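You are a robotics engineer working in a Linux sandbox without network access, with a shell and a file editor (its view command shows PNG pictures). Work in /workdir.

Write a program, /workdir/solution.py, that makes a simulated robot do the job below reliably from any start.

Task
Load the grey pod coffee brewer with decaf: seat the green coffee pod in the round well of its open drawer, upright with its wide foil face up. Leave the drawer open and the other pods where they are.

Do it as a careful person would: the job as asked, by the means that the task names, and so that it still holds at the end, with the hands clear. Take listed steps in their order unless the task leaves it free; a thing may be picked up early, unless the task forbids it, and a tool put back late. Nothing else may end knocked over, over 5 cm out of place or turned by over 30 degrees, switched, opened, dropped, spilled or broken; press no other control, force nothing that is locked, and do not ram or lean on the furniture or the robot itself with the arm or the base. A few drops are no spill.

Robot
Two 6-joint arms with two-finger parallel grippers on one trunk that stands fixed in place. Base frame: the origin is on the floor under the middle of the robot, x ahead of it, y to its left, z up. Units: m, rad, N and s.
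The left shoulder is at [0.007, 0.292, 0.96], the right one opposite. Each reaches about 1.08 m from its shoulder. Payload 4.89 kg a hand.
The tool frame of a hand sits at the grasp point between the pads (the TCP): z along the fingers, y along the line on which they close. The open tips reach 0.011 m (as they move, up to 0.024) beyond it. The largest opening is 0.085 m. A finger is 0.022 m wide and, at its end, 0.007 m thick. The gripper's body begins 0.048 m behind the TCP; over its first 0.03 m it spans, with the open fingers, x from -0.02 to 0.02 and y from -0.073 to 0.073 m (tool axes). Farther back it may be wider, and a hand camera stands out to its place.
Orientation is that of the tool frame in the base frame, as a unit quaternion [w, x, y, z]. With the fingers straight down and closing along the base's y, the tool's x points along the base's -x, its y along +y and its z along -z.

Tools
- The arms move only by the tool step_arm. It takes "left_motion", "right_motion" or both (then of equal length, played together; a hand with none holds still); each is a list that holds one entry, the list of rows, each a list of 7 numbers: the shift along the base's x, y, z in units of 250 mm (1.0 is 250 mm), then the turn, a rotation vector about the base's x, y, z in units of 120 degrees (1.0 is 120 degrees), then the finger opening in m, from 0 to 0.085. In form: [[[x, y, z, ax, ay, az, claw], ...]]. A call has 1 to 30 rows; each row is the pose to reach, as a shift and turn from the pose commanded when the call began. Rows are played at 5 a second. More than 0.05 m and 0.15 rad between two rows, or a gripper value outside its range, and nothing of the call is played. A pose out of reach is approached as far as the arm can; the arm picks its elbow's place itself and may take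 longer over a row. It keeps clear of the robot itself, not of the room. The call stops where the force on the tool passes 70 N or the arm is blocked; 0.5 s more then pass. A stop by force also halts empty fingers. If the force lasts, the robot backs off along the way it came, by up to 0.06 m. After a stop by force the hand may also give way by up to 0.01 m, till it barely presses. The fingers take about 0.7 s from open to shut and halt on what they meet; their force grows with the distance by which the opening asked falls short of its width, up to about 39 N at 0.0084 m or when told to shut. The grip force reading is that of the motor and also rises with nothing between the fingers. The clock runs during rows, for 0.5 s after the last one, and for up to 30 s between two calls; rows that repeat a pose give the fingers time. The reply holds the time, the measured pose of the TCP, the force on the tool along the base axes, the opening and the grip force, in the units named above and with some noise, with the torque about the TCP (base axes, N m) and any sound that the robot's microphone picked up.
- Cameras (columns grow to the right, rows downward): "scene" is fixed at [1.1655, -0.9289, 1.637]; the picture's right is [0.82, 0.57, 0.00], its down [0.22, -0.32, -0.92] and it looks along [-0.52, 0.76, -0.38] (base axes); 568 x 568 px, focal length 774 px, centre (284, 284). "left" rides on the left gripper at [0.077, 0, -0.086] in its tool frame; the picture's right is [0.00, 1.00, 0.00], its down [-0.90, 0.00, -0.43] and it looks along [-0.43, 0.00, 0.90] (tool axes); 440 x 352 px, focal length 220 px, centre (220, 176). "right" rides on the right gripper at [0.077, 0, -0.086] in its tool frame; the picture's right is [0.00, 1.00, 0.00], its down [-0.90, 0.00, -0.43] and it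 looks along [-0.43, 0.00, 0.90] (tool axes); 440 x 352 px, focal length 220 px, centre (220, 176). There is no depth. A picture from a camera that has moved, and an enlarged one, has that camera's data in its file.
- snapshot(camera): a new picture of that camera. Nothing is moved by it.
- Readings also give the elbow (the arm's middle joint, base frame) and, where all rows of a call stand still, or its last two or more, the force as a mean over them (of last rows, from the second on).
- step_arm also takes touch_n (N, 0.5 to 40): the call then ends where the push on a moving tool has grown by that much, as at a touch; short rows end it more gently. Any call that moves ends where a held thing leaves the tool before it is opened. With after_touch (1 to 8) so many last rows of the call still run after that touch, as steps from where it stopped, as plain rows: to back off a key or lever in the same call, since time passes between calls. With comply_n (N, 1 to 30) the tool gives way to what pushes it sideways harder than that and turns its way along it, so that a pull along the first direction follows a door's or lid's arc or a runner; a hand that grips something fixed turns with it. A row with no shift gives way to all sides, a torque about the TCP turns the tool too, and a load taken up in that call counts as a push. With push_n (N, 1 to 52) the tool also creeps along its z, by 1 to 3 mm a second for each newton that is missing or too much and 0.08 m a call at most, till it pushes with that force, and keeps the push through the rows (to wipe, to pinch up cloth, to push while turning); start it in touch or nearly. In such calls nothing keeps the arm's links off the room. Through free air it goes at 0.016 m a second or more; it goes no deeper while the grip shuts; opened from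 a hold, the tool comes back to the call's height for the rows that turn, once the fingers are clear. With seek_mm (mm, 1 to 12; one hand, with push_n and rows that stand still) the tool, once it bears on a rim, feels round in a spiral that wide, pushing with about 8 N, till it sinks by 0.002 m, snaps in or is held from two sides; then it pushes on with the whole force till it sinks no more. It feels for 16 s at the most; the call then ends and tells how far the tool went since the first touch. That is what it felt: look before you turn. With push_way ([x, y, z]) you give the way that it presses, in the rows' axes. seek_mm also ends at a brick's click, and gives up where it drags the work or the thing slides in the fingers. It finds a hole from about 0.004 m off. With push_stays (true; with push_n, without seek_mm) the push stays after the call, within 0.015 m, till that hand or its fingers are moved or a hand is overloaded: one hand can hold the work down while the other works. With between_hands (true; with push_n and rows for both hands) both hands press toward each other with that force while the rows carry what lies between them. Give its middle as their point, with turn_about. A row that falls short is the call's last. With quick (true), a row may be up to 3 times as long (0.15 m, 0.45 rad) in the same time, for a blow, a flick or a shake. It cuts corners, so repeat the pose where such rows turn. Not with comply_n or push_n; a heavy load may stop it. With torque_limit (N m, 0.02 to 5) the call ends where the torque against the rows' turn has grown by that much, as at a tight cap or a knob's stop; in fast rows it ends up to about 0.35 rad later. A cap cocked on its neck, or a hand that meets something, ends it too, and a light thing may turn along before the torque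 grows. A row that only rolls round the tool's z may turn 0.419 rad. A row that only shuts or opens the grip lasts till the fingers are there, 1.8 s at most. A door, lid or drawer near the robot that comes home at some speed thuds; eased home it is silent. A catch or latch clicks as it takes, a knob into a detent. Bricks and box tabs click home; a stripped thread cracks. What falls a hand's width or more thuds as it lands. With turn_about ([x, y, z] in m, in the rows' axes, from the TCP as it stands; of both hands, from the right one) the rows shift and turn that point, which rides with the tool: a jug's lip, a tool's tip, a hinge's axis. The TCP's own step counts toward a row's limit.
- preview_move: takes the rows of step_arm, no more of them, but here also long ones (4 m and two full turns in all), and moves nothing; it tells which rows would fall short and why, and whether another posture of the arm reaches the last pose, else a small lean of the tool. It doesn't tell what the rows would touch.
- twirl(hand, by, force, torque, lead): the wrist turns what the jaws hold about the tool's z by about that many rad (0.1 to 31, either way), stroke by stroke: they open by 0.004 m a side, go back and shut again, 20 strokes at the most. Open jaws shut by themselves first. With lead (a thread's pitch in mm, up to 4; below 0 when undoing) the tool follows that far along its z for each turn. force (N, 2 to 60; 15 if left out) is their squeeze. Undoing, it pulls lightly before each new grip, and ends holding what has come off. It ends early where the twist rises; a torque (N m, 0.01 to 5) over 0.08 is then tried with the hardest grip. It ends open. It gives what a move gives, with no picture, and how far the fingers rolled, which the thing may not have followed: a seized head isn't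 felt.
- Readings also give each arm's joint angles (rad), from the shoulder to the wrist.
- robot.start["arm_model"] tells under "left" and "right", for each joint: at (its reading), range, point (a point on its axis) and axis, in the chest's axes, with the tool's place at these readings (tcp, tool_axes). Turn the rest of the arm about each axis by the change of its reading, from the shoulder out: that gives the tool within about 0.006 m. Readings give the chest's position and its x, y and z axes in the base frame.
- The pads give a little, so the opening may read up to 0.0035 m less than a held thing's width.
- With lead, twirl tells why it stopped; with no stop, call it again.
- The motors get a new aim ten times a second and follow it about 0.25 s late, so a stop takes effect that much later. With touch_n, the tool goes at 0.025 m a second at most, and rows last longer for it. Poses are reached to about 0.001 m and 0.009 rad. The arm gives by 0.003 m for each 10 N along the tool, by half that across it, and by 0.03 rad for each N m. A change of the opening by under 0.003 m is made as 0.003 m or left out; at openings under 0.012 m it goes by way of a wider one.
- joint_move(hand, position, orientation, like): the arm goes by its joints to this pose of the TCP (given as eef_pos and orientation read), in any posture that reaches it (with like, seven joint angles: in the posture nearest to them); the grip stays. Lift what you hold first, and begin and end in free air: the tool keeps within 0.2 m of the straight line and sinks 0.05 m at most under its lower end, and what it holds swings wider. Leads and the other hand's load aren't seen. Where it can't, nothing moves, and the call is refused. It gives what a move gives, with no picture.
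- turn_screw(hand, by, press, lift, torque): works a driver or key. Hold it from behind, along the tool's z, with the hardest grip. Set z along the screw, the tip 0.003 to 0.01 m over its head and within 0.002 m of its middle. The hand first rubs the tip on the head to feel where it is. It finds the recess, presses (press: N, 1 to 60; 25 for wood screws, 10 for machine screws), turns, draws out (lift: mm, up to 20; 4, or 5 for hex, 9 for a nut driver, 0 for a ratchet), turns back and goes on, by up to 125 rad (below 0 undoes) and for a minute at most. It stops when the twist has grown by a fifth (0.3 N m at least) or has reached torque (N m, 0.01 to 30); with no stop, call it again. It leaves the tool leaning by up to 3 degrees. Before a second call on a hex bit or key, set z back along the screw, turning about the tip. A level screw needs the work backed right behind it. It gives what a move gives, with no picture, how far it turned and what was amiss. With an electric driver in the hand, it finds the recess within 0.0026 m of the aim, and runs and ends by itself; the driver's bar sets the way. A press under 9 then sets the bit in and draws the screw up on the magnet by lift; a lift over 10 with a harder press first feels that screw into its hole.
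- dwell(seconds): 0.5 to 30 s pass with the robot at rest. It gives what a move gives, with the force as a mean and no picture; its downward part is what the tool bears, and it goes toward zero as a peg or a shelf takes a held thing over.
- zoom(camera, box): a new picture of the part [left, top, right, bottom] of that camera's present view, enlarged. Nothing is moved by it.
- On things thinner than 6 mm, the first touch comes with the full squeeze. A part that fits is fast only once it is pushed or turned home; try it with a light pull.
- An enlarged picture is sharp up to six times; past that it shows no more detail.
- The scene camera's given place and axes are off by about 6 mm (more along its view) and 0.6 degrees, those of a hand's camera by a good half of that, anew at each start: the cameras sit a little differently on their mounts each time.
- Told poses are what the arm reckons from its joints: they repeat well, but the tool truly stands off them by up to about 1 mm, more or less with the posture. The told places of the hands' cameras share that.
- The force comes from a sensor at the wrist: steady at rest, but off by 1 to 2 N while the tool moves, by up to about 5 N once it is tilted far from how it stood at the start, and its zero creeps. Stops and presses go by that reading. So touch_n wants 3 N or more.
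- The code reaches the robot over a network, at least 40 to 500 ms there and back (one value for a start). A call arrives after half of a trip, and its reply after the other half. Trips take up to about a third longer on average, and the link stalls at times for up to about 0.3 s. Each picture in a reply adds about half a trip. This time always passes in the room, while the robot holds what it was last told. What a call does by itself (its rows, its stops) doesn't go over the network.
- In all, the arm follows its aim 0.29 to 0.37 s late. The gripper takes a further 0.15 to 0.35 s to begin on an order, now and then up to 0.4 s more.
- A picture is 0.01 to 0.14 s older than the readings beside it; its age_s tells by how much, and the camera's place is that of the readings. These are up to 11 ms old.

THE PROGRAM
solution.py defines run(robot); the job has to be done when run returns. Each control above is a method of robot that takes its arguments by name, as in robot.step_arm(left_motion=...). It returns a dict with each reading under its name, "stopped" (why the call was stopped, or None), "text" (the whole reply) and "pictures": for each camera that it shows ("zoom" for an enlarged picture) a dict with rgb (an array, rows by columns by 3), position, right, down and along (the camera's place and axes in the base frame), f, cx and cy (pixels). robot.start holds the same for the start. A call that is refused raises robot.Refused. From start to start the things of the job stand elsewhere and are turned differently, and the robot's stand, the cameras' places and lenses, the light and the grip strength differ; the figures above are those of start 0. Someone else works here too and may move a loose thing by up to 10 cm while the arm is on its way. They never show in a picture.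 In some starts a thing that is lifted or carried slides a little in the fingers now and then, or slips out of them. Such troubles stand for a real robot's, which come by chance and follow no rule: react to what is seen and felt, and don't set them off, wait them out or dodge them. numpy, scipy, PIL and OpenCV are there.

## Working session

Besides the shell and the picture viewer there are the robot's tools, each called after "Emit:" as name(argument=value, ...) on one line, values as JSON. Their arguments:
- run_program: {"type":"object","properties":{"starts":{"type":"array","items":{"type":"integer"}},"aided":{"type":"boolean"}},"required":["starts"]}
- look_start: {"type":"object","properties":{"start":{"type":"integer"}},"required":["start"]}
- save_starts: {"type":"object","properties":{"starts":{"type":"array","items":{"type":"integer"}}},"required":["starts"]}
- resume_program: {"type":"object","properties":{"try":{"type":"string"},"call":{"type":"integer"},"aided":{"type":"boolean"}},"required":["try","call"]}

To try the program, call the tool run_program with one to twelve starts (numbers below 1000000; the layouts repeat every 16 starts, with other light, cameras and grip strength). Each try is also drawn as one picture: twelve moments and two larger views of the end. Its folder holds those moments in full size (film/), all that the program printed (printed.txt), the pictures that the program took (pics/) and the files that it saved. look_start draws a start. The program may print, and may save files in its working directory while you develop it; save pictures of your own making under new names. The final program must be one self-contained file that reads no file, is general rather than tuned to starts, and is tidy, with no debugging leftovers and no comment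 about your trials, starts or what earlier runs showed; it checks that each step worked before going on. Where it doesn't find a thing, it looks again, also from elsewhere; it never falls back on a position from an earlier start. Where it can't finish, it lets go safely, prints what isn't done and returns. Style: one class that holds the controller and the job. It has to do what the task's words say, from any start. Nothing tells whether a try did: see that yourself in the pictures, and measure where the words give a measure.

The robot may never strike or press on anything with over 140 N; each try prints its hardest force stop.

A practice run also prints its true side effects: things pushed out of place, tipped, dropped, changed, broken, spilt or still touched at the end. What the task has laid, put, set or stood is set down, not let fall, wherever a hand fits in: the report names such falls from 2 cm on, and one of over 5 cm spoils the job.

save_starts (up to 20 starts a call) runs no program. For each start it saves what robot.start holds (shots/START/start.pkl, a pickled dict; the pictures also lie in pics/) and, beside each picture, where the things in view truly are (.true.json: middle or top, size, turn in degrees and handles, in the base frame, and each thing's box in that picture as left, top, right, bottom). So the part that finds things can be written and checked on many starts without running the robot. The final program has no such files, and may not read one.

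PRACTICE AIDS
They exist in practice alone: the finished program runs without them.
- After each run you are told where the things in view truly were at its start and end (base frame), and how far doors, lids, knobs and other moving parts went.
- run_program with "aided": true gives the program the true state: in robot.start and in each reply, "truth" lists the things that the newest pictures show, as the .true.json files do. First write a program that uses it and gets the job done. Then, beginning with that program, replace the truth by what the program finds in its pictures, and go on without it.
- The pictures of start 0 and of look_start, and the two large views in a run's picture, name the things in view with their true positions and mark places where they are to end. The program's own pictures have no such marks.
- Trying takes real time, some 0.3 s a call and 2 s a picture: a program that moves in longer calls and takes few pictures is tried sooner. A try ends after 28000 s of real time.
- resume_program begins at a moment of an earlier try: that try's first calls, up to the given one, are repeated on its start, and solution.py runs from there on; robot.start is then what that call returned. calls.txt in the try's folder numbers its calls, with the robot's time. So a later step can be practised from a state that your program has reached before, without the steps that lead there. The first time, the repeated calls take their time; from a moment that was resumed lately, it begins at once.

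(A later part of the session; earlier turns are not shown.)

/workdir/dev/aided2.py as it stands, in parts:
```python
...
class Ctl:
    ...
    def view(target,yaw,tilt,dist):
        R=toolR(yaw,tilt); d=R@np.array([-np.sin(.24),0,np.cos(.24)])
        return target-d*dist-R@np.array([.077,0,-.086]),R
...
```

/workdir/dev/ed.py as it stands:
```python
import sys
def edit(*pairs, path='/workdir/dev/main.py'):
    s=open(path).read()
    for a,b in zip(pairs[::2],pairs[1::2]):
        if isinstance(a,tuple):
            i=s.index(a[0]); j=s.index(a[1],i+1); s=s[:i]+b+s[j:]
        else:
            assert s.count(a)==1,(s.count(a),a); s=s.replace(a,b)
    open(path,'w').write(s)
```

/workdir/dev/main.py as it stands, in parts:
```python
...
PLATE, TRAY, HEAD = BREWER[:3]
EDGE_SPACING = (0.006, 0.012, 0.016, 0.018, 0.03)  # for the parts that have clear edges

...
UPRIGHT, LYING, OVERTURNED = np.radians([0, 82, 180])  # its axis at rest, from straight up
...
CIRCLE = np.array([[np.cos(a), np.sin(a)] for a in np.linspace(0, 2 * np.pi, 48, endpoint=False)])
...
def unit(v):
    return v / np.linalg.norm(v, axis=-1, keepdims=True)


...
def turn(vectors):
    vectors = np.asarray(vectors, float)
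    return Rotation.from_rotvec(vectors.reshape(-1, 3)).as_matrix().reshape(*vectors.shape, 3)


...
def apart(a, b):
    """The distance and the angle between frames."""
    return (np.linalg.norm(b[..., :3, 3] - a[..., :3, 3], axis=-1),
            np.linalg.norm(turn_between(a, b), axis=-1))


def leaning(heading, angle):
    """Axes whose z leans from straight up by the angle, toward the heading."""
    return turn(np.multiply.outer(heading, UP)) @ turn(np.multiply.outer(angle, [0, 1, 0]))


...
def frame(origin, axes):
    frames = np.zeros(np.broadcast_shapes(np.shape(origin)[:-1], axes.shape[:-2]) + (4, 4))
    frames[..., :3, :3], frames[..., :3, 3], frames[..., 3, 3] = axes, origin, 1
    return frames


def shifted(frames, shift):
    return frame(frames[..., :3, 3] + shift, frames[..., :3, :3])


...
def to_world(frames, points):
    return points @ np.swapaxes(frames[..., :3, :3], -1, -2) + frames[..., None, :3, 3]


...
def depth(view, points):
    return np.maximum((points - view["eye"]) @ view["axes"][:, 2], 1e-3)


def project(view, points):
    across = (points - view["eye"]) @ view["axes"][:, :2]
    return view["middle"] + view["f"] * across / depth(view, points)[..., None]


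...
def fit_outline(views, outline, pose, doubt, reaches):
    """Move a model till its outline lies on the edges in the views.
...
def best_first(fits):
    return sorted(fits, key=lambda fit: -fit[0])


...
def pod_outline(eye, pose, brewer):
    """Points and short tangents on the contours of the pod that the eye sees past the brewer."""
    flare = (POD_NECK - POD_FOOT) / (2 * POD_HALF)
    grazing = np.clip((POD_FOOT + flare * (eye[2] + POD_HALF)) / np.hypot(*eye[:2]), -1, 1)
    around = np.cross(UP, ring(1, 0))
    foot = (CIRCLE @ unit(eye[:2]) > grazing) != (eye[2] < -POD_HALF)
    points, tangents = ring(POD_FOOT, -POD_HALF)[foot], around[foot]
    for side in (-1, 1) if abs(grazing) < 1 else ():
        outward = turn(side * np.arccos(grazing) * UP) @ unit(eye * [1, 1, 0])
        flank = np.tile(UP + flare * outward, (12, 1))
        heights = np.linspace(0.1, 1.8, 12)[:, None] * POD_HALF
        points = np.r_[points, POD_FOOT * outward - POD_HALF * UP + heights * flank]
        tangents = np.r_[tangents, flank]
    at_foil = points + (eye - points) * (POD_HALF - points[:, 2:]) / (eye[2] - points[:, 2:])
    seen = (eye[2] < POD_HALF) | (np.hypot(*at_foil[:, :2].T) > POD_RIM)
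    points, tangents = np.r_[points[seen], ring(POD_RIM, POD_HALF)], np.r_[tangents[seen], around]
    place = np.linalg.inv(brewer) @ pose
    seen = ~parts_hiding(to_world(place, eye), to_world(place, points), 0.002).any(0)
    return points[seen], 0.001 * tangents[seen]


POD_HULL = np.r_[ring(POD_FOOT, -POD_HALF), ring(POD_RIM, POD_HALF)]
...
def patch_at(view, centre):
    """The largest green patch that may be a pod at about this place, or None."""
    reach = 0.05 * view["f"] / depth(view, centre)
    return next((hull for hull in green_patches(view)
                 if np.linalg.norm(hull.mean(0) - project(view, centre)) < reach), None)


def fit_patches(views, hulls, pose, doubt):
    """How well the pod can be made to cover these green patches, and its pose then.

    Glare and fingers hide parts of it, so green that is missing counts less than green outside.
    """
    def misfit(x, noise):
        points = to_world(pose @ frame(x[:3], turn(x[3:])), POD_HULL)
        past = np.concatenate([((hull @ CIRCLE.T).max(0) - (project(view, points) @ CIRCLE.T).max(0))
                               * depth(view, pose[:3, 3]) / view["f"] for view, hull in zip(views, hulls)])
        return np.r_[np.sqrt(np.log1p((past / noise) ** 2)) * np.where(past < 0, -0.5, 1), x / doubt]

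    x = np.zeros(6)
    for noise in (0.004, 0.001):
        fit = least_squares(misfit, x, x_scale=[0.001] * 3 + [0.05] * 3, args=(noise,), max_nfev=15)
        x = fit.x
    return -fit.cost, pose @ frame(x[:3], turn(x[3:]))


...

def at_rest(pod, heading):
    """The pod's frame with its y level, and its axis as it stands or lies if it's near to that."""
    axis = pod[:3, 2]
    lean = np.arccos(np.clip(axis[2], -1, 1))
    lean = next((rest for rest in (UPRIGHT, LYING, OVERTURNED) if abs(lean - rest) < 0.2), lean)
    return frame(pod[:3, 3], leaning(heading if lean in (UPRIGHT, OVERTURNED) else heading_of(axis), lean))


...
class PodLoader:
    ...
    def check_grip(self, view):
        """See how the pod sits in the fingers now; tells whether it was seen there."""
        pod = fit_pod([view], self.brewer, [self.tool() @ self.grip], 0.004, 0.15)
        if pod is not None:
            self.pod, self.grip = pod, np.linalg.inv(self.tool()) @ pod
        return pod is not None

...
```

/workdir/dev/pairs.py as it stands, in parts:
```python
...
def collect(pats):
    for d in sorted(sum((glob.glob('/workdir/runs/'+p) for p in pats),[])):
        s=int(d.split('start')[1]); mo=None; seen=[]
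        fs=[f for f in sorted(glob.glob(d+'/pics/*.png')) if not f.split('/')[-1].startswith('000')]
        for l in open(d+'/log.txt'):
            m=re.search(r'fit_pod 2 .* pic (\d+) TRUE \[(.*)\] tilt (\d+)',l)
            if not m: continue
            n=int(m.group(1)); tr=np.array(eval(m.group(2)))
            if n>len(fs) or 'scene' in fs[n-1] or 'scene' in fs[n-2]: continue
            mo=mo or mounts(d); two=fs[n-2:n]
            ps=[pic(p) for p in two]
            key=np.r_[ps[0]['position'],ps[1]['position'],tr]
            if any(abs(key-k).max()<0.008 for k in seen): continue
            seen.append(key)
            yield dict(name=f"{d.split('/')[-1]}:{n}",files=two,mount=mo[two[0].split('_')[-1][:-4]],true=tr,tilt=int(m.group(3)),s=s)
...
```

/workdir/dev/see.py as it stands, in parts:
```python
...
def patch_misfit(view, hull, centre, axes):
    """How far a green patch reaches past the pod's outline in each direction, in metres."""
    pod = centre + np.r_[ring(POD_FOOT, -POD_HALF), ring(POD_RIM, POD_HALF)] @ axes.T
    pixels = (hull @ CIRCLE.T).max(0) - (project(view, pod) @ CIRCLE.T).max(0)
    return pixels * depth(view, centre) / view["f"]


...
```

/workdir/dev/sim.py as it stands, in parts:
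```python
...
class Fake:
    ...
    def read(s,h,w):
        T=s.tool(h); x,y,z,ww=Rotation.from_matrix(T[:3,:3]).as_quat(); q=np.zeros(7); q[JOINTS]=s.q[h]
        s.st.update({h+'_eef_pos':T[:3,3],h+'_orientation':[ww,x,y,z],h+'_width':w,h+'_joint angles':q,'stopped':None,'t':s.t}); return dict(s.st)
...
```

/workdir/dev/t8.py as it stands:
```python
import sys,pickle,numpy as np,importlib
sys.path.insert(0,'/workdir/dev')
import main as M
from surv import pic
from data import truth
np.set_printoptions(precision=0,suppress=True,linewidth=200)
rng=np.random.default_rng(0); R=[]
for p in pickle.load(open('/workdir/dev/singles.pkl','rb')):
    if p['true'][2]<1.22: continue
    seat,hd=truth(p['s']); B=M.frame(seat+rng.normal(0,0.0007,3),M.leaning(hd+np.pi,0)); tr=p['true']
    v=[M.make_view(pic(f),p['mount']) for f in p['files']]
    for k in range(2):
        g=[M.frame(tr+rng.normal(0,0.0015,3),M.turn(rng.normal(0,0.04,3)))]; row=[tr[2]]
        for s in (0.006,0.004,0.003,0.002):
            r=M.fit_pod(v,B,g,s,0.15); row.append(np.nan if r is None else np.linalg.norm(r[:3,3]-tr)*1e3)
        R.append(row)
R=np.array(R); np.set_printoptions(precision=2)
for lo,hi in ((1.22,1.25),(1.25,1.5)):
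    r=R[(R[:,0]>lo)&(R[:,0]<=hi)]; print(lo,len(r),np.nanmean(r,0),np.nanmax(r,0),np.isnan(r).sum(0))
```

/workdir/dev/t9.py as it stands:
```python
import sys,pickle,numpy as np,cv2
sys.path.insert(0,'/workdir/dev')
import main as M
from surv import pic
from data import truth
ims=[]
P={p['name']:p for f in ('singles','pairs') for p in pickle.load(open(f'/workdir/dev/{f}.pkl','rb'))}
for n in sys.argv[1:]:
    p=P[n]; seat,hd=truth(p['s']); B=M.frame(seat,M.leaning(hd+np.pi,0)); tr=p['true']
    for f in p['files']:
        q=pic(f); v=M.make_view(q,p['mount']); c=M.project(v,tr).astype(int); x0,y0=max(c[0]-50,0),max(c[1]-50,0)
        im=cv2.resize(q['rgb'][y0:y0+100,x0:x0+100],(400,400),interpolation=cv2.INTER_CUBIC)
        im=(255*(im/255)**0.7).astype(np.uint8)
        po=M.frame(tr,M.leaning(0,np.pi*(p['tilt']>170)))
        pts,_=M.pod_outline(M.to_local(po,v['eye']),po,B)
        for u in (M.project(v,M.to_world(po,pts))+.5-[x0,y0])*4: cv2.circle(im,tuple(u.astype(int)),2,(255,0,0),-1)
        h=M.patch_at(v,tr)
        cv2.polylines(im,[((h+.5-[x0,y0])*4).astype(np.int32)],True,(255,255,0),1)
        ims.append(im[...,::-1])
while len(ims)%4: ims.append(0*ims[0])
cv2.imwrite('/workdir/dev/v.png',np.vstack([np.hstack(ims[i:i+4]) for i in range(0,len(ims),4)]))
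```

```bash
cd /workdir; python3 - <<'E'
import sys; sys.path.insert(0,'dev')
from ed import edit
edit(("def fit_patches(","def at_rest("),'''def patch_misfit(views, hulls, pose, noise):
    """In each direction round each green patch, how badly the pod in this pose matches it.

    Glare and fingers hide parts of the pod, so green that is missing counts less than green outside.
    """
    points = to_world(pose, POD_HULL)
    past = np.concatenate([((hull @ CIRCLE.T).max(0) - (project(view, points) @ CIRCLE.T).max(0))
                           * depth(view, pose[:3, 3]) / view["f"] for view, hull in zip(views, hulls)])
    return np.sqrt(np.log1p((past / noise) ** 2)) * np.where(past < 0, -0.5, 1)


def fit_patches(views, hulls, pose, doubt):
    """How well the pod can be made to cover these green patches, and its pose then."""
    def misfit(x, noise):
        return np.r_[patch_misfit(views, hulls, pose @ frame(x[:3], turn(x[3:])), noise), x / doubt]

    x = np.zeros(6)
    for noise in (0.004, 0.001):
        fit = least_squares(misfit, x, x_scale=[0.001] * 3 + [0.05] * 3, args=(noise,), max_nfev=15)
        x = fit.x
    return -fit.cost, pose @ frame(x[:3], turn(x[3:]))


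def fit_pod(views, brewer, guesses, shift, lean):
    """The pod's pose, within about this shift and lean of one of the guesses, or None."""
    def merit(fit):
        share, pose = fit
        strayed = apart(pose, guesses[0])[0] / shift
        return share - 0.02 * strayed ** 2 - LAM * np.mean(patch_misfit(views, hulls, pose, 0.003) ** 2)

    hulls = [patch_at(view, guesses[0][:3, 3]) for view in views]
    if any(hull is None for hull in hulls):
        return None
    doubt = np.array([shift] * 3 + [lean, lean, 1e-3])
    rough = best_first(fit_patches(views, hulls, guess, doubt) for guess in guesses)[:3]
    nearer = unit(views[-1]["eye"] - guesses[0][:3, 3])  # glare makes a patch look small, so far
    starts = guesses + [shifted(pose, k * nearer) for _, pose in rough for k in (0, 0.004, 0.008)]
    outline, reaches = partial(pod_outline, brewer=brewer), (0.003, 0.003, 0.002, 0.0015, 0.001, 0.001)
    share, pose = max((fit_outline(views, outline, start, doubt, reaches) for start in starts), key=merit)
    return pose if share > 0.5 else None


''')
s=open('dev/t10.py').read()
s=s.replace("rng=np","M.LAM=float(sys.argv[2]); rng=np",1); open('dev/t10.py','w').write(s)
E
for L in 0.1 0.3 0.6; do echo L $L; (python3 dev/t10.py counter $L > /tmp/a.txt &  python3 dev/t10.py well $L; wait); cat /tmp/a.txt; done
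```

```text
L 0.1
015_start46:19 0 WRONG 0.73 [ 6.  5. -5.] 77
018_start40:104 123 WRONG 0.54 [ 3. 10. -8.] 159
018_start46:22 82 WRONG 0.57 [-1.  8.  3.] 164
020_start40:22 82 WRONG 0.59 [-9.  7.  5.] 152
020_start46:32 82 WRONG 0.72 [-5.  0.  4.] 94
5 / 43 cpu 0.81 [64. 65. 73.]
0 / 104 cpu 0.43 [53. 61. 76.]
L 0.3
018_start40:104 123 WRONG 0.54 [ 3. 10. -8.] 159
018_start46:22 82 WRONG 0.57 [-1.  8.  3.] 164
020_start40:22 82 WRONG 0.59 [-9.  7.  5.] 152
020_start46:32 82 WRONG 0.72 [-5.  0.  4.] 94
4 / 43 cpu 0.84 [64. 65. 73.]
0 / 104 cpu 0.41 [53. 61. 76.]
L 0.6
018_start40:104 123 None 0.54 [ 3. 10. -8.] 159
018_start46:22 82 None 0.57 [-1.  8.  3.] 164
020_start40:22 82 None 0.59 [-9.  7.  5.] 152
020_start46:32 82 WRONG 0.72 [-5.  0.  4.] 94
4 / 43 cpu 0.76 [64. 65. 73.]
0 / 104 cpu 0.39 [53. 61. 76.]
```

```bash
cd /workdir; sed -i 's/ - LAM \* np.mean/ - 0.5 * np.mean/' dev/main.py; (python3 dev/t8.py > /tmp/a.txt &  python3 dev/t10.py well 0; wait); cat /tmp/a.txt; grep -n "def pick_up" -A105 dev/main.py | sed -n 28,75p
```

```text
018_start40:104 123 WRONG 0.53 [ 1.  8. -5.] 156
018_start46:22 82 None 0.57 [-1.  8.  3.] 164
020_start40:22 82 None 0.59 [-9.  7.  5.] 152
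020_start46:32 82 WRONG 0.72 [-5.  0.  4.] 94
4 / 43 cpu 0.89 [64. 65. 73.]
1.22 56 [1.23 2.11 1.84 1.63 1.61] [ 1.24 12.81  6.61  4.97  5.03] [0 0 0 0 0]
1.25 68 [1.27 1.6  1.38 1.41 1.31] [1.27 8.41 8.   5.47 5.03] [0 0 0 0 0]
855-
856-    def lower(self, pose):
857-        """Lower the pod to this pose of the hand, or till it touches; tells whether it is down."""
858-        self.move([pose], CREEP, touch_n=4)
859-        return self.holding() and self.tool()[2, 3] < pose[2, 3] + 0.009
860-
861-    def seat_pose(self):
862-        """The best pose for seating the pod as it is held now, or None."""
863-        poses, cost = self.seat_poses(self.grip)
864-        cost += np.minimum(3 * apart(self.tool(), poses)[1], 0.5)
865-        return poses[cost.argmin()] if np.isfinite(cost.min()) else None
866-
867-    def seat_pod(self):
868-        """Carry the pod to the drawer and stand it in the well, if it's held securely for that."""
869-        self.check_grip(self.look())
870-        pose = self.seat_pose()
871-        if pose is None or to_world(self.grip, POD_HALF * UP)[0, 2] > SHALLOW - 0.003:
872-            return
873-        front = self.before_drawer(pose)
874-        self.go([shifted(front, (self.tool()[2, 3] - front[2, 3]) * UP)])
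875-        if not self.holding() or self.go([front]) is None:
876-            return
877-        for height, pace in ((0.06, CARRY), (0.025, CREEP)):
878-            if not self.move([shifted(pose, height * UP)], pace):
879-                return
880-            view = self.look()
881-            self.check_grip(view)
882-            share, brewer = fit_outline([view], brewer_outline, self.brewer, [0.004] * 3 + [1e-5, 1e-5, 0.02],
883-                                        (0.005, 0.004, 0.003, 0.002, 0.0015, 0.001))
884-            self.brewer = brewer if share > 0.35 else self.brewer
885-            pose = self.seat_pose()
886-            if pose is None:
887-                return
888-        if self.lower(pose):
889-            self.check_grip(self.look())
890-            if self.in_seat(self.tool() @ self.grip, 0.017):
891-                return self.let_go()
892-        if self.holding():
893-            print("The pod did not go down into the well.")
894-            self.move([shifted(self.tool(), 0.06 * UP)], CREEP)
895-
896-    def put_aside(self):
897-        """Put the pod down on open counter: upright, or else lying so that it can be taken well."""
898-        self.check_grip(self.look())
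899-        spot, tilts = self.handy_spot(), np.radians(np.arange(-64, 65, 4))
900-        for rest in (UPRIGHT, LYING):
901-            poses, cost = self.placings(self.grip, spot, self.counter, HEADINGS, tilts, rest)
902-            cost += 0.3 * apart(self.tool(), poses)[1]
```

```bash
cd /workdir; sed -i 's/0.004, 0.15)/0.003, 0.15)/' dev/main.py; sed -i "s/if p\['true'\]\[2\]<1.22: continue/if p['true'][2]>1.22: continue/; s/((1.22,1.25),(1.25,1.5))/((1.1,1.22),)/; s/range(2)/range(4)/; s/np.linalg.norm(r\[:3,3\]-tr)\*1e3)/np.linalg.norm(r[:3,3]-tr)*1e3+1000*(r[2,2]<np.cos(.25)))/" dev/t8.py; python3 dev/t8.py; cat dev/main.py dev/tail.py dev/stress5.py > solution.py
```

```text
1.1 68 [1.21 4.76 3.3  2.64 2.41] [ 1.22 12.24  8.67  7.5   6.29] [ 0 13 13 13 13]
```

Emit:
run_program(starts=[40,35,41], aided=true)

```text
start 40: the program ran to its end; ended at 309 s after 224 calls; force stops 0; side effects: none; picture: runs/022_start40/film.png
truly, at the start (base frame, m): coffee pod middle [0.705, -0.187, 0.94], turned 157.0 degrees; pod seat top [0.72, 0.178, 1.182], turned -21.0 degrees; large cup button middle [0.686, 0.267, 1.203], slid to -0.0 (shut 0.0, open 0.004); pod drawer middle [0.713, 0.159, 1.194], slid to 0.085 (shut 0.0, open 0.085); small cup button middle [0.699, 0.3, 1.203], slid to -0.0 (shut 0.0, open 0.004); wine glass middle [0.793, 0.228, 1.373], turned -135.0 degrees
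truly, at the end (base frame, m): coffee pod middle [0.717, 0.187, 1.201], turned -40.0 degrees; pod seat top [0.722, 0.182, 1.182], turned -21.0 degrees
truly, parts that move: large cup button slides from 0 (shut) to 4 (open) mm: -0 at the start, -0 to -0 on the way, -0 at the end; pod drawer slides from 0 (shut) to 85 (open) mm: 85 at the start, 79.9 to 85 on the way, 80.9 at the end; small cup button slides from 0 (shut) to 4 (open) mm: -0 at the start, -0 to -0 on the way, -0 at the end; coffee drawer slides from 0 (shut) to 420 (open) mm: 0 at the start, 0 to 0 on the way, 0 at the end

start 35: the program ran to its end; ended at 341 s after 225 calls; force stops 0; side effects: none; picture: runs/022_start35/film.png
truly, at the start (base frame, m): coffee pod middle [0.674, -0.094, 0.94], turned -155.0 degrees; pod seat top [0.685, 0.116, 1.182], turned -66.0 degrees; pod drawer middle [0.666, 0.108, 1.194], slid to 0.085 (shut 0.0, open 0.085); wine glass middle [0.775, -0.12, 1.373], turned 180.0 degrees; wine glass middle [0.772, 0.1, 1.373], turned 180.0 degrees; wine glass middle [0.765, -0.01, 1.373], turned 180.0 degrees; large cup button middle [0.724, 0.203, 1.203], slid to -0.0 (shut 0.0, open 0.004)
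truly, at the end (base frame, m): coffee pod middle [0.687, 0.116, 1.202], turned -57.0 degrees; pod seat top [0.685, 0.116, 1.182], turned -66.0 degrees
truly, parts that move: pod drawer slides from 0 (shut) to 85 (open) mm: 85 at the start, 84.2 to 85 on the way, 85 at the end; large cup button slides from 0 (shut) to 4 (open) mm: -0 at the start, -0 to -0 on the way, -0 at the end; small cup button slides from 0 (shut) to 4 (open) mm: -0 at the start, -0 to -0 on the way, -0 at the end

start 41: the program ran to its end; ended at 80 s after 50 calls; force stops 0; side effects: none; picture: runs/022_start41/film.png
truly, at the start (base frame, m): coffee pod middle [0.35, -0.15, 0.94], turned 118.0 degrees; pod drawer middle [0.666, 0.058, 1.194], slid to 0.085 (shut 0.0, open 0.085); large cup button middle [0.724, 0.153, 1.203], slid to -0.0 (shut 0.0, open 0.004); wine glass middle [0.772, 0.05, 1.373], turned 180.0 degrees; wine glass middle [0.765, -0.06, 1.373], turned 180.0 degrees; small cup button middle [0.756, 0.167, 1.203], slid to -0.0 (shut 0.0, open 0.004)
truly, at the end (base frame, m): coffee pod middle [0.686, 0.068, 1.212], turned 11.0 degrees
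truly, parts that move: pod drawer slides from 0 (shut) to 85 (open) mm: 85 at the start, 84.7 to 85 on the way, 84.7 at the end; large cup button slides from 0 (shut) to 4 (open) mm: -0 at the start, -0 to -0 on the way, -0 at the end; small cup button slides from 0 (shut) to 4 (open) mm: -0 at the start, -0 to -0 on the way, -0 at the end; coffee drawer slides from 0 (shut) to 420 (open) mm: 0 at the start, 0 to 0 on the way, 0 at the end
```

```bash
cd /workdir; for s in 40 35 41; do echo == $s; grep -h "fit_pod 2\|DROP\|PRINT\|left the tool" runs/022_start$s/log.txt | sed 's/ cpu [0-9.]*\]//; s/ xz [-0-9.]*//; s/fit_pod 2//; s/  */ /g' | cut -c1-120; done
```

```text
== 40
[14.8 [ 0.705 -0.187 0.942] z:(hd -64 pol 1) 0.74 pic 7 TRUE [0.705, -0.187, 0.94] tilt 0
[21.2 PRINT The pod is not where it was.
[29.3 [ 0.655 -0.159 0.941] z:(hd 53 pol 1) 0.83 pic 12 TRUE [0.654, -0.159, 0.94] tilt 0
DROP [ 9. -9. 37.]
[62.8 [0.725 0.177 1.203] z:(hd -50 pol 2) 0.71 pic 23 TRUE [0.725, 0.176, 1.202] tilt 0
[90.5 [0.612 0.113 0.941] z:(hd -33 pol 1) 0.78 pic 30 TRUE [0.611, 0.113, 0.94] tilt 0
DROP [11. -9. 39.]
[122.4 [0.709 0.18 1.212] z:(hd 57 pol 110) 0.65 pic 41 TRUE [0.714, 0.184, 1.202] tilt 82
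[131.7 PRINT The pod is not well between the fingers.
[143.0 [0.71 0.18 1.208] z:(hd 49 pol 96) 0.76 pic 49 TRUE [0.717, 0.183, 1.201] tilt 83
[153.6 step r 3 [0.714 0.185 1.284] z:(hd 50 pol 138) w 0.0332 g 0.0 q [ 0.5 0.7 0.6 2. 1.4 -0.3] stopped in row 3 (righ
[160.5 [0.711 0.18 1.212] z:(hd 55 pol 110) 0.59 pic 53 TRUE [0.716, 0.185, 1.201] tilt 83
[170.1 PRINT The pod is not well between the fingers.
[181.5 [0.713 0.182 1.211] z:(hd 54 pol 111) 0.59 pic 61 TRUE [0.716, 0.185, 1.201] tilt 83
[191.1 PRINT The pod is not well between the fingers.
[199.0 [0.711 0.18 1.212] z:(hd 56 pol 110) 0.63 pic 65 TRUE [0.716, 0.185, 1.201] tilt 83
[208.5 PRINT The pod is not well between the fingers.
[219.5 [0.709 0.178 1.213] z:(hd 56 pol 108) 0.61 pic 73 TRUE [0.716, 0.185, 1.201] tilt 83
[229.5 PRINT The pod is not well between the fingers.
[240.6 [0.71 0.178 1.213] z:(hd 55 pol 107) 0.65 pic 81 TRUE [0.716, 0.185, 1.201] tilt 83
[252.0 step r 3 [0.713 0.183 1.278] z:(hd 49 pol 138) w 0.034 g 0.2 q [ 0.5 0.7 0.7 2. 1.4 -0.2] stopped in row 3 (right
[258.9 [0.713 0.182 1.211] z:(hd 55 pol 109) 0.61 pic 85 TRUE [0.717, 0.187, 1.201] tilt 83
[268.3 PRINT The pod is not well between the fingers.
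[276.0 [0.71 0.179 1.213] z:(hd 53 pol 108) 0.61 pic 89 TRUE [0.717, 0.186, 1.201] tilt 83
[283.2 PRINT The hand was stopped on its way to the pod.
[290.6 [0.711 0.18 1.212] z:(hd 54 pol 109) 0.62 pic 93 TRUE [0.717, 0.187, 1.201] tilt 83
[300.4 PRINT The pod is not well between the fingers.
== 35
[16.1 [ 0.674 -0.094 0.94 ] z:(hd -56 pol 2) 0.79 pic 7 TRUE [0.674, -0.094, 0.94] tilt 0
DROP [22. 6. 52.]
[51.6 [0.696 0.119 1.21 ] z:(hd 132 pol 113) 0.76 pic 18 TRUE [0.695, 0.118, 1.211] tilt 118
[82.2 [ 0.497 -0.002 0.94 ] z:(hd -163 pol 80) 0.64 pic 25 TRUE [0.498, -0.002, 0.94] tilt 82
[120.3 [ 0.5 -0.009 0.939] z:(hd -29 pol 2) 0.73 pic 36 TRUE [0.5, -0.009, 0.94] tilt 0
[127.9 PRINT The pod is not where it was.
[135.5 [ 0.52 -0.066 0.94 ] z:(hd -51 pol 2) 0.76 pic 42 TRUE [0.52, -0.067, 0.94] tilt 0
DROP [21. 13. 50.]
[170.3 [0.695 0.118 1.202] z:(hd -104 pol 3) 0.66 pic 53 TRUE [0.693, 0.117, 1.202] tilt 0
[199.1 [ 0.502 -0.009 0.94 ] z:(hd -43 pol 1) 0.83 pic 60 TRUE [0.502, -0.01, 0.94] tilt 0
DROP [17. 9. 38.]
[233.9 [0.676 0.111 1.208] z:(hd 15 pol 98) 0.67 pic 71 TRUE [0.683, 0.111, 1.201] tilt 82
[266.2 [ 0.507 -0.003 0.939] z:(hd 135 pol 79) 0.62 pic 78 TRUE [0.508, -0.002, 0.94] tilt 82
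[299.4 [ 0.503 -0.014 0.94 ] z:(hd -36 pol 1) 0.84 pic 89 TRUE [0.503, -0.015, 0.94] tilt 0
[335.6 [0.689 0.118 1.201] z:(hd -101 pol 4) 0.65 pic 101 TRUE [0.687, 0.116, 1.202] tilt 0
== 41
[15.3 [ 0.351 -0.15 0.939] z:(hd -26 pol 2) 0.76 pic 7 TRUE [0.35, -0.15, 0.94] tilt 0
DROP [ 14. -12. 38.]
[53.1 [0.685 0.069 1.211] z:(hd 45 pol 143) 0.77 pic 18 TRUE [0.687, 0.066, 1.212] tilt 140
```

```bash
cd /workdir; tail -32 runs/022_start41/log.txt | cut -c1-200; python3 dev/pairs.py; python3 dev/t9.py 022_start40:41 022_start40:49 022_start40:53 022_start35:71
```

```text
[41.3 cpu 7.1]   fit_pod 1 [0.686 0.066 1.236] z:(hd -54 pol 1) xz 0.01 0.75 pic 14 TRUE [0.686, 0.067, 1.236] tilt 0
[41.3 cpu 7.1]   brewer refit 0.56 [0.686 0.067 1.181] 23.9
[43.4 cpu 7.3]   step r 4 [0.671 0.074 1.265] z:(hd 24 pol 145) xz -0.58 w 0.0432 g 18.4 q [0.5 0.4 1.  2.  1.6 0.1] 
[45.0 cpu 7.3]   step r 2 [0.671 0.073 1.265] z:(hd 24 pol 145) xz -0.58 w 0.0596 g 0.0 q [0.5 0.4 1.  2.  1.6 0.1] 
[45.0 cpu 7.3] RES 
DROP [ 14. -12.  38.]
[46.7 cpu 7.3] find_pod right [1. 0. 0.] 0.9187256299875267
[46.7 cpu 7.3] measure_pod [0.686 0.067 1.201]
[49.8 cpu 7.7]   step r 7 [0.649 0.032 1.351] z:(hd 46 pol 155) xz -0.42 w 0.0656 g 0.1 q [ 0.4  0.5  0.6  1.5  1.4 -0.3] 
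[53.1 cpu 8.0]   step r 10 [0.602 0.089 1.333] z:(hd -16 pol 140) xz -0.64 w 0.0656 g 0.1 q [0.8 0.5 0.7 1.6 2.2 0.9] 
[53.1 cpu 9.4]   fit_pod 2 [0.685 0.069 1.211] z:(hd 45 pol 143) xz -0.39 0.77 pic 18 TRUE [0.687, 0.066, 1.212] tilt 140
[53.1 cpu 9.4] RES at [-0. -2. 30.] [-0.6 -0.2 -0.8]
[53.1 cpu 9.4] pick_up
[57.9 cpu 9.7]   step r 10 [0.631 0.016 1.297] z:(hd 44 pol 138) xz -0.66 w 0.0656 g 0.1 q [ 0.4  0.2  1.3  2.2  1.3 -0.3] 
[60.5 cpu 9.7]   step r 6 [0.653 0.038 1.262] z:(hd 44 pol 138) xz -0.67 w 0.0656 g 0.0 q [ 0.4  0.2  1.3  2.3  1.3 -0.3] 
[63.1 cpu 9.7]   step r 6 [0.674 0.058 1.229] z:(hd 44 pol 138) xz -0.67 w 0.0656 g 0.1 q [ 0.4  0.3  1.3  2.3  1.3 -0.3] 
[65.5 cpu 9.7]   step r 2 [0.674 0.057 1.23 ] z:(hd 44 pol 138) xz -0.67 w 0.0392 g 18.3 q [ 0.4  0.3  1.3  2.3  1.3 -0.3] 
[66.9 cpu 9.7]   step r 3 [0.674 0.058 1.294] z:(hd 44 pol 138) xz -0.67 w 0.0388 g 18.2 q [ 0.4  0.3  1.1  2.2  1.3 -0.3] 
[66.9 cpu 9.7] seat_pod
[66.9 cpu 9.8]   fit_pod 1 [0.684 0.066 1.276] z:(hd 34 pol 134) xz -0.71 0.58 pic 19 TRUE [0.686, 0.069, 1.277] tilt 141
[66.9 cpu 9.9] seat_pod
[66.9 cpu 9.9]   fit_pod 1 [0.684 0.066 1.276] z:(hd 34 pol 134) xz -0.71 0.57 pic 20 TRUE [0.686, 0.069, 1.277] tilt 141
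[66.9 cpu 10.0] put_aside
[66.9 cpu 10.0]   fit_pod 1 [0.684 0.066 1.276] z:(hd 35 pol 133) xz -0.72 0.57 pic 21 TRUE [0.686, 0.069, 1.277] tilt 141
[66.9 cpu 10.3] put_aside
[66.9 cpu 10.3]   fit_pod 1 [0.684 0.065 1.276] z:(hd 35 pol 134) xz -0.72 0.6 pic 22 TRUE [0.686, 0.069, 1.277] tilt 141
[66.9 cpu 10.6] RES no place
[72.5 cpu 10.6]   step r 25 [0.674 0.057 1.23 ] z:(hd 44 pol 138) xz -0.67 w 0.0388 g 17.5 q [ 0.4  0.3  1.3  2.3  1.3 -0.3] stopped in row 10 (right hand): the force on the tool changed by as much as
[72.5 cpu 10.6] let_go
[74.3 cpu 10.6]   step r 2 [0.674 0.057 1.23 ] z:(hd 44 pol 138) xz -0.67 w 0.0668 g 0.2 q [ 0.4  0.3  1.3  2.3  1.3 -0.3] 
[75.8 cpu 10.6]   step r 3 [0.641 0.025 1.282] z:(hd 44 pol 138) xz -0.67 w 0.0668 g 0.1 q [ 0.4  0.2  1.3  2.2  1.3 -0.3] 
[80.1 cpu 10.8]   step r 16 [ 0.28  -0.379  1.372] z:(hd -90 pol 180) xz 0.00 w 0.0668 g 0.0 q [-0.5 -0.5  1.3  0.8  1.6 -0.5] 
164 49Traceback (most recent call last):
  File "/workdir/dev/t9.py", line 9, in <module>
    p=P[n]; seat,hd=truth(p['s']); B=M.frame(seat,M.leaning(hd+np.pi,0)); tr=p['true']
      ~^^^
KeyError: '022_start40:49'
```

View /workdir/dev/v.png

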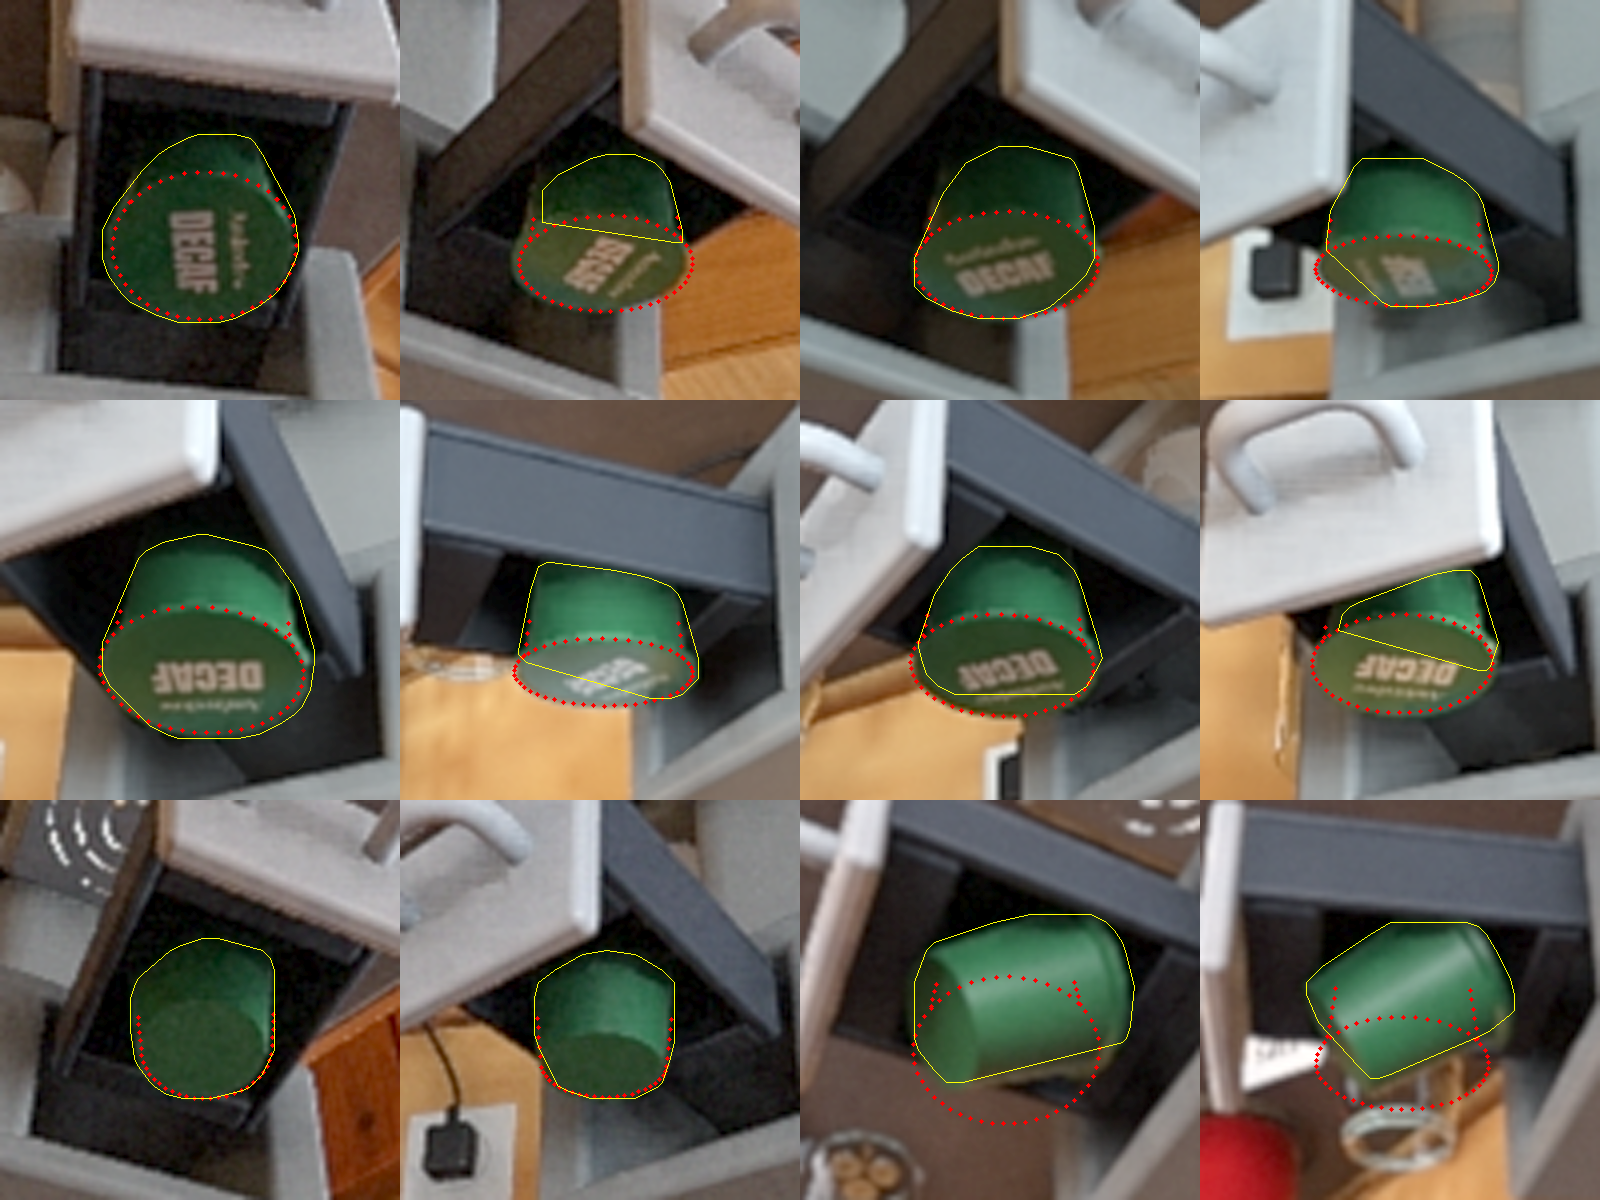

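```bash
cd /workdir; python3 - <<'E'
import sys; sys.path.insert(0,'dev')
from ed import edit
edit('to_world(place, points), 0.002)','to_world(place, points), COVER)','EDGE_SPACING =','COVER = np.array([2, -8, 2, 2, 2, 2, 2])[:, None, None] / 1000\nEDGE_SPACING =',
'for rest in (UPRIGHT, LYING):','for rest in (UPRIGHT, LYING, OVERTURNED):')
s=open('dev/t10.py').read()
s=s.replace("M.LAM=float(sys.argv[2]);","M.COVER[1]=float(sys.argv[2]);"); open('dev/t10.py','w').write(s)
E
for L in "0.002 -0.004" "-0.008 -0.012"; do set -- $L; (python3 dev/t10.py well $1 > /tmp/a.txt &  python3 dev/t10.py well $2 > /tmp/b.txt; wait); echo $1; cat /tmp/a.txt; echo $2; cat /tmp/b.txt; done
```

```text
0.002
018_start40:104 123 WRONG 0.53 [ 1.  8. -5.] 156
018_start46:22 82 None 0.57 [-1.  8.  3.] 164
020_start40:22 82 None 0.59 [-9.  7.  5.] 152
020_start46:32 82 WRONG 0.72 [-5.  0.  4.] 94
022_start35:71 82 WRONG 0.67 [2. 3. 4.] 149
022_start40:41 82 WRONG 0.58 [-5. -4. 10.] 110
6 / 49 cpu 0.79 [64. 65. 73.]
-0.004
018_start40:104 123 None 0.51 [ 4. 11. -9.] 160
018_start46:22 82 None 0.52 [-0.  8.  3.] 165
020_start40:22 82 None 0.54 [-2. 13.  1.] 160
020_start46:32 82 WRONG 0.69 [-4.  0.  4.] 94
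022_start35:71 82 WRONG 0.61 [-7. -0.  7.] 99
022_start40:41 82 WRONG 0.56 [-5. -4. 10.] 111
022_start41:18 140 WRONG 0.56 [ 4.  1. -4.] 140
7 / 49 cpu 0.81 [62. 65. 71.]
-0.008
018_start40:104 123 None 0.5 [ 4.  7. -5.] 153
018_start46:22 82 None 0.5 [-0.  8.  4.] 164
020_start40:22 82 None 0.49 [8. 7. 1.] 60
022_start35:71 82 WRONG 0.57 [-8. -3.  9.] 105
022_start40:41 82 WRONG 0.54 [-4. -4. 10.] 111
022_start41:18 140 WRONG 0.54 [ 3.  1. -4.] 140
6 / 49 cpu 0.76 [60. 62. 67.]
-0.012
018_start40:104 123 None 0.44 [ 5. 12. -9.] 158
018_start46:22 82 None 0.45 [-0.  8.  4.] 164
018_start46:26 82 None 0.49 [-1.  3.  2.] 82
020_start40:22 82 None 0.45 [ 5.  7. -0.] 53
022_start35:71 82 None 0.57 [-11.   1.  11.] 105
022_start40:41 82 WRONG 0.51 [-4. -3.  9.] 110
6 / 49 cpu 0.9 [51. 57. 64.]
```

```bash
cd /workdir; python3 - <<'E'
import sys; sys.path.insert(0,'dev')
from ed import edit
edit('to_world(place, points), COVER)','to_world(place, points), 0.002)','COVER = np.array([2, -8, 2, 2, 2, 2, 2])[:, None, None] / 1000\n','')
s=open('dev/t10.py').read()
s=s.replace("M.COVER[1]=float(sys.argv[2]); ",""); open('dev/t10.py','w').write(s)
s=open('dev/t9.py').read()
s=s.replace("po=M.frame(tr,M.leaning(0,np.pi*(p['tilt']>170)))","po=M.frame(tr,M.leaning(hd-0.15*('40' in n),np.radians(p['tilt'])))"); open('dev/t9.py','w').write(s)
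E
python3 dev/t9.py 022_start40:41 022_start35:71 020_start40:22 020_start46:32
```

```text
(no output)
```

View /workdir/dev/v.png

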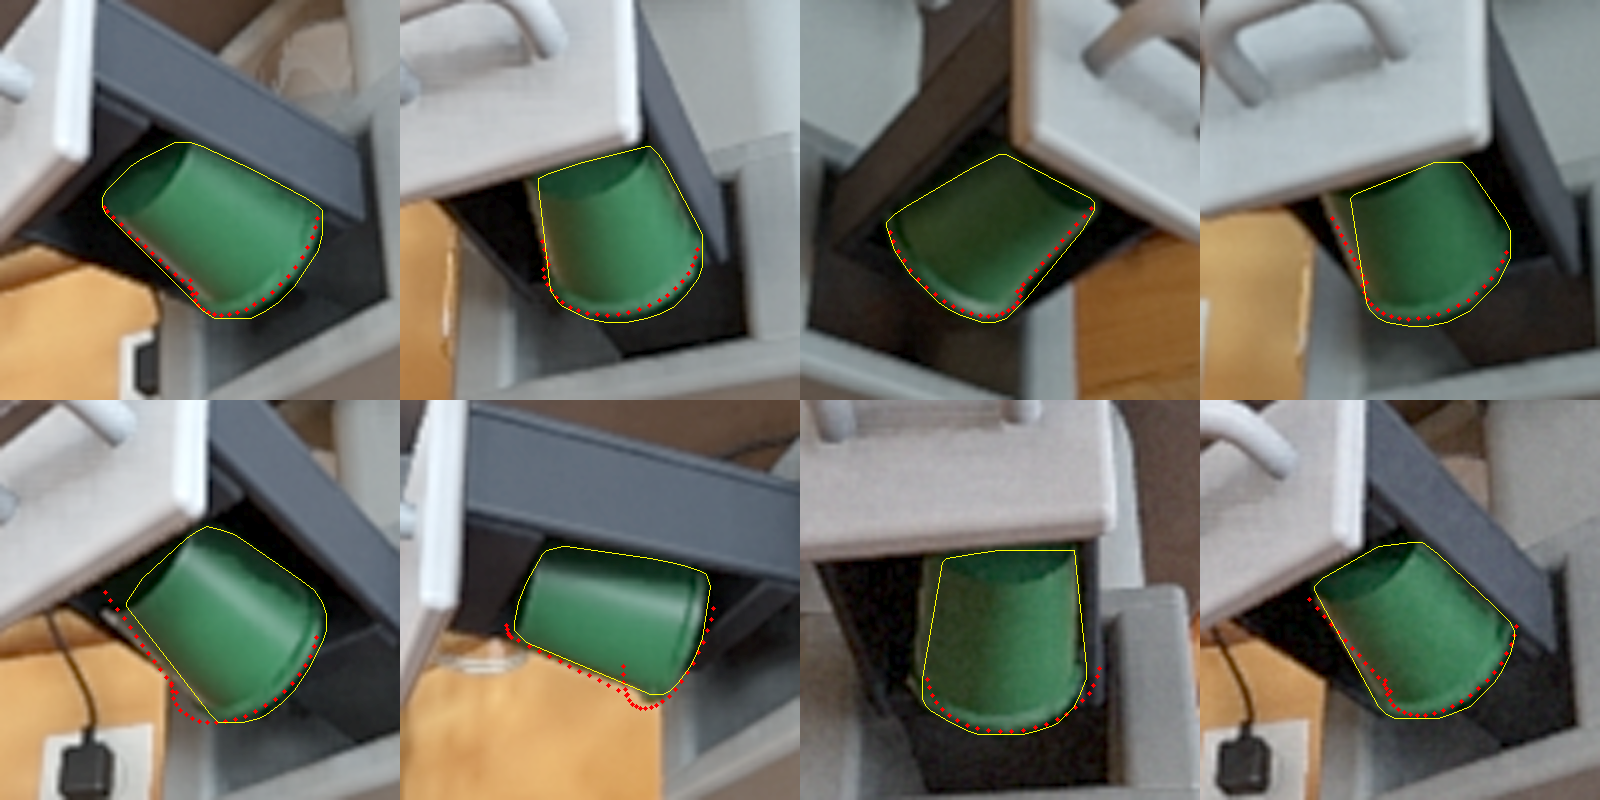

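```bash
cd /workdir; python3 - <<'E'
import sys; sys.path.insert(0,'dev')
from ed import edit
edit('axis[2] > -0.3 else -axis)  # its higher end','axis[2] > -0.45 else -axis)  # its higher end')
E
grep -n "def drawer_grasps" -A26 dev/main.py; grep -n "def pick_up" -A30 dev/main.py;  grep -n "def put_aside" -A62 dev/main.py
```

```text
688:    def drawer_grasps(self):
689-        """Like pod_grasps, for a pod that is askew in the drawer: pinches just over the tray."""
690-        axis, out = self.pod[:3, 2], self.brewer[:3, 0]
691-        headings, tilts, along = grid(heading_of(-out) + np.radians(np.arange(-30, 31, 10)),
692-                                      np.radians([28, 35, 42]), [0, 0.007, 0.014]).T
693-        axes = tool_axes(headings, tilts)
694-        aims = self.pod[:3, 3] + np.outer(along, axis if axis[2] > -0.45 else -axis)  # its higher end
695-        aims[:, 2] = self.brewer[2, 3] + TRAY[5] + 0.0015
696-        holds = np.linalg.inv(self.pod) @ frame(aims - axes @ FINGER_CORNER, axes)
697-        skew = abs((axes[:, :, 0] * [1, 1, 0]) @ axis * (axes[:, :, 1] @ axis))
698-        return holds, np.full(len(holds), 0.040), 8 * skew - 60 * along
699-
700-    def grasps(self):
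701-        """Ways to hold the pod where it is, the widths held, and how hard it is to take it and go on."""
702-        if self.in_drawer(self.pod[:3, 3]):
703-            holds, widths, cost = self.drawer_grasps()
704-        else:
705-            holds, widths, cost = pod_grasps()
706-            direct = np.repeat(self.seat_costs(), len(HEADINGS))
707-            cost[:len(direct)] = np.minimum(direct, cost[:len(direct)])
708-        return holds, widths, cost + self.reach_costs(self.pod @ holds)
709-
710-    def handy_spot(self):
711-        """A spot of open counter before the brewer that the hand gets to from many sides."""
712-        spots = to_world(self.brewer, grid(np.arange(0.1, 0.4, 0.03), np.arange(-0.2, 0.3, 0.03), [0]))
713-        spots[:, 2] = self.counter
714-        room = np.minimum(self.free_around(spots), 0.13)
828:    def pick_up(self):
829-        """Take the pod, if possible in a way that lets it be seated; back off if it moves."""
830-        holds, widths, cost = self.choose_hand()
831-        grasps = self.pod @ holds
832-        cost += 0.2 * apart(self.tool(), grasps)[1]
833-        k = self.go(backed(grasps, 0.09), cost)
834-        if k is None:
835-            print("The hand found no way to the pod.")
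836-            return
837-        hidden = self.in_drawer(self.pod[:3, 3])  # by the drawer's front plate
838-        for ahead, leeway in ((0.045, 0.012), (0.0, 0.005), (None, 0.004)):
839-            pod = self.pod if hidden else fit_pod([self.look()], self.brewer, [self.pod], 0.008, 0.02)
840-            if pod is None or apart(pod, self.pod)[0] > leeway:
841-                print("The pod is not where it was.")
842-                return self.let_go()
843-            self.pod = shifted(self.pod, pod[:3, 3] - self.pod[:3, 3])
844-            if ahead is not None and not self.move([backed(self.pod @ holds[k], ahead)], CREEP, touch_n=6):
845-                print("The hand was stopped on its way to the pod.")
846-                self.failed.append(grasps[k])
847-                return self.let_go()
848-        self.grip = np.linalg.inv(self.tool()) @ self.pod
849-        self.set_fingers(widths[k] - SQUEEZE)
850-        gripped = self.holding() and (hidden or self.check_grip(self.look()))
851-        if not gripped or np.linalg.norm((self.grip @ holds[k])[:3, 3]) > 0.006:
852-            print("The pod is not well between the fingers.")
853-            return self.let_go()
854-        self.move([shifted(self.tool(), LIFT * UP)], CARRY)
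855-
856-    def lower(self, pose):
857-        """Lower the pod to this pose of the hand, or till it touches; tells whether it is down."""
858-        self.move([pose], CREEP, touch_n=4)
896:    def put_aside(self):
897-        """Put the pod down on open counter: upright, or else lying so that it can be taken well."""
898-        self.check_grip(self.look())
899-        spot, tilts = self.handy_spot(), np.radians(np.arange(-64, 65, 4))
900-        for rest in (UPRIGHT, LYING, OVERTURNED):
901-            poses, cost = self.placings(self.grip, spot, self.counter, HEADINGS, tilts, rest)
902-            cost += 0.3 * apart(self.tool(), poses)[1]
903-            if rest == LYING:
904-                from_foil = tool_axes(heading_of(-(poses @ self.grip)[:, :3, 2]), SEAT_LEANS[0])
905-                cost += np.minimum(self.reach_costs(frame(spot + 2 * POD_HALF * UP, from_foil)), 6)
906-            k = self.go(shifted(poses, LIFT * UP), cost)
907-            if k is not None and self.lower(poses[k]):
908-                self.pod = self.tool() @ self.grip
909-                return self.let_go()
910-            if not self.holding():
911-                return
912-
913-    def load(self):
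914-        self.survey()
915-        for _ in range(40):
916-            self.find_pod()
917-            if self.in_seat(self.pod):
918-                print("The green pod stands in the well, foil up.")
919-                return
920-            self.pick_up()
921-            for carry in (self.seat_pod, self.seat_pod, self.put_aside, self.put_aside):
922-                if self.holding():
923-                    carry()
924-            if self.holding():
925-                raise RuntimeError("no place was found to put the pod")
926-            if self.grip is not None:
927-                print("The pod slipped out of the fingers.")
928-                self.pod = frame([*self.tool()[:2, 3], self.counter], np.eye(3))
929-                self.grip, self.opening = None, OPEN
930-                self.state = self.robot.dwell(seconds=1.0)
931-        raise RuntimeError("it did not get into the well")
932-
933-    def withdraw(self):
934-        """Set down whatever is still held, and take the hand out of the way."""
935-        if self.holding():
936-            self.lower(shifted(self.tool(), (self.counter - self.tool()[2, 3]) * UP))
937-            self.let_go()
938-        if self.brewer is not None:
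939-            self.park()
940-
941-
942-def run(robot):
943-    loader = PodLoader(robot)
944-    try:
945-        loader.load()
946-    except RuntimeError as trouble:
947-        print(f"The green pod is not seated: {trouble}.")
948-    loader.withdraw()
```

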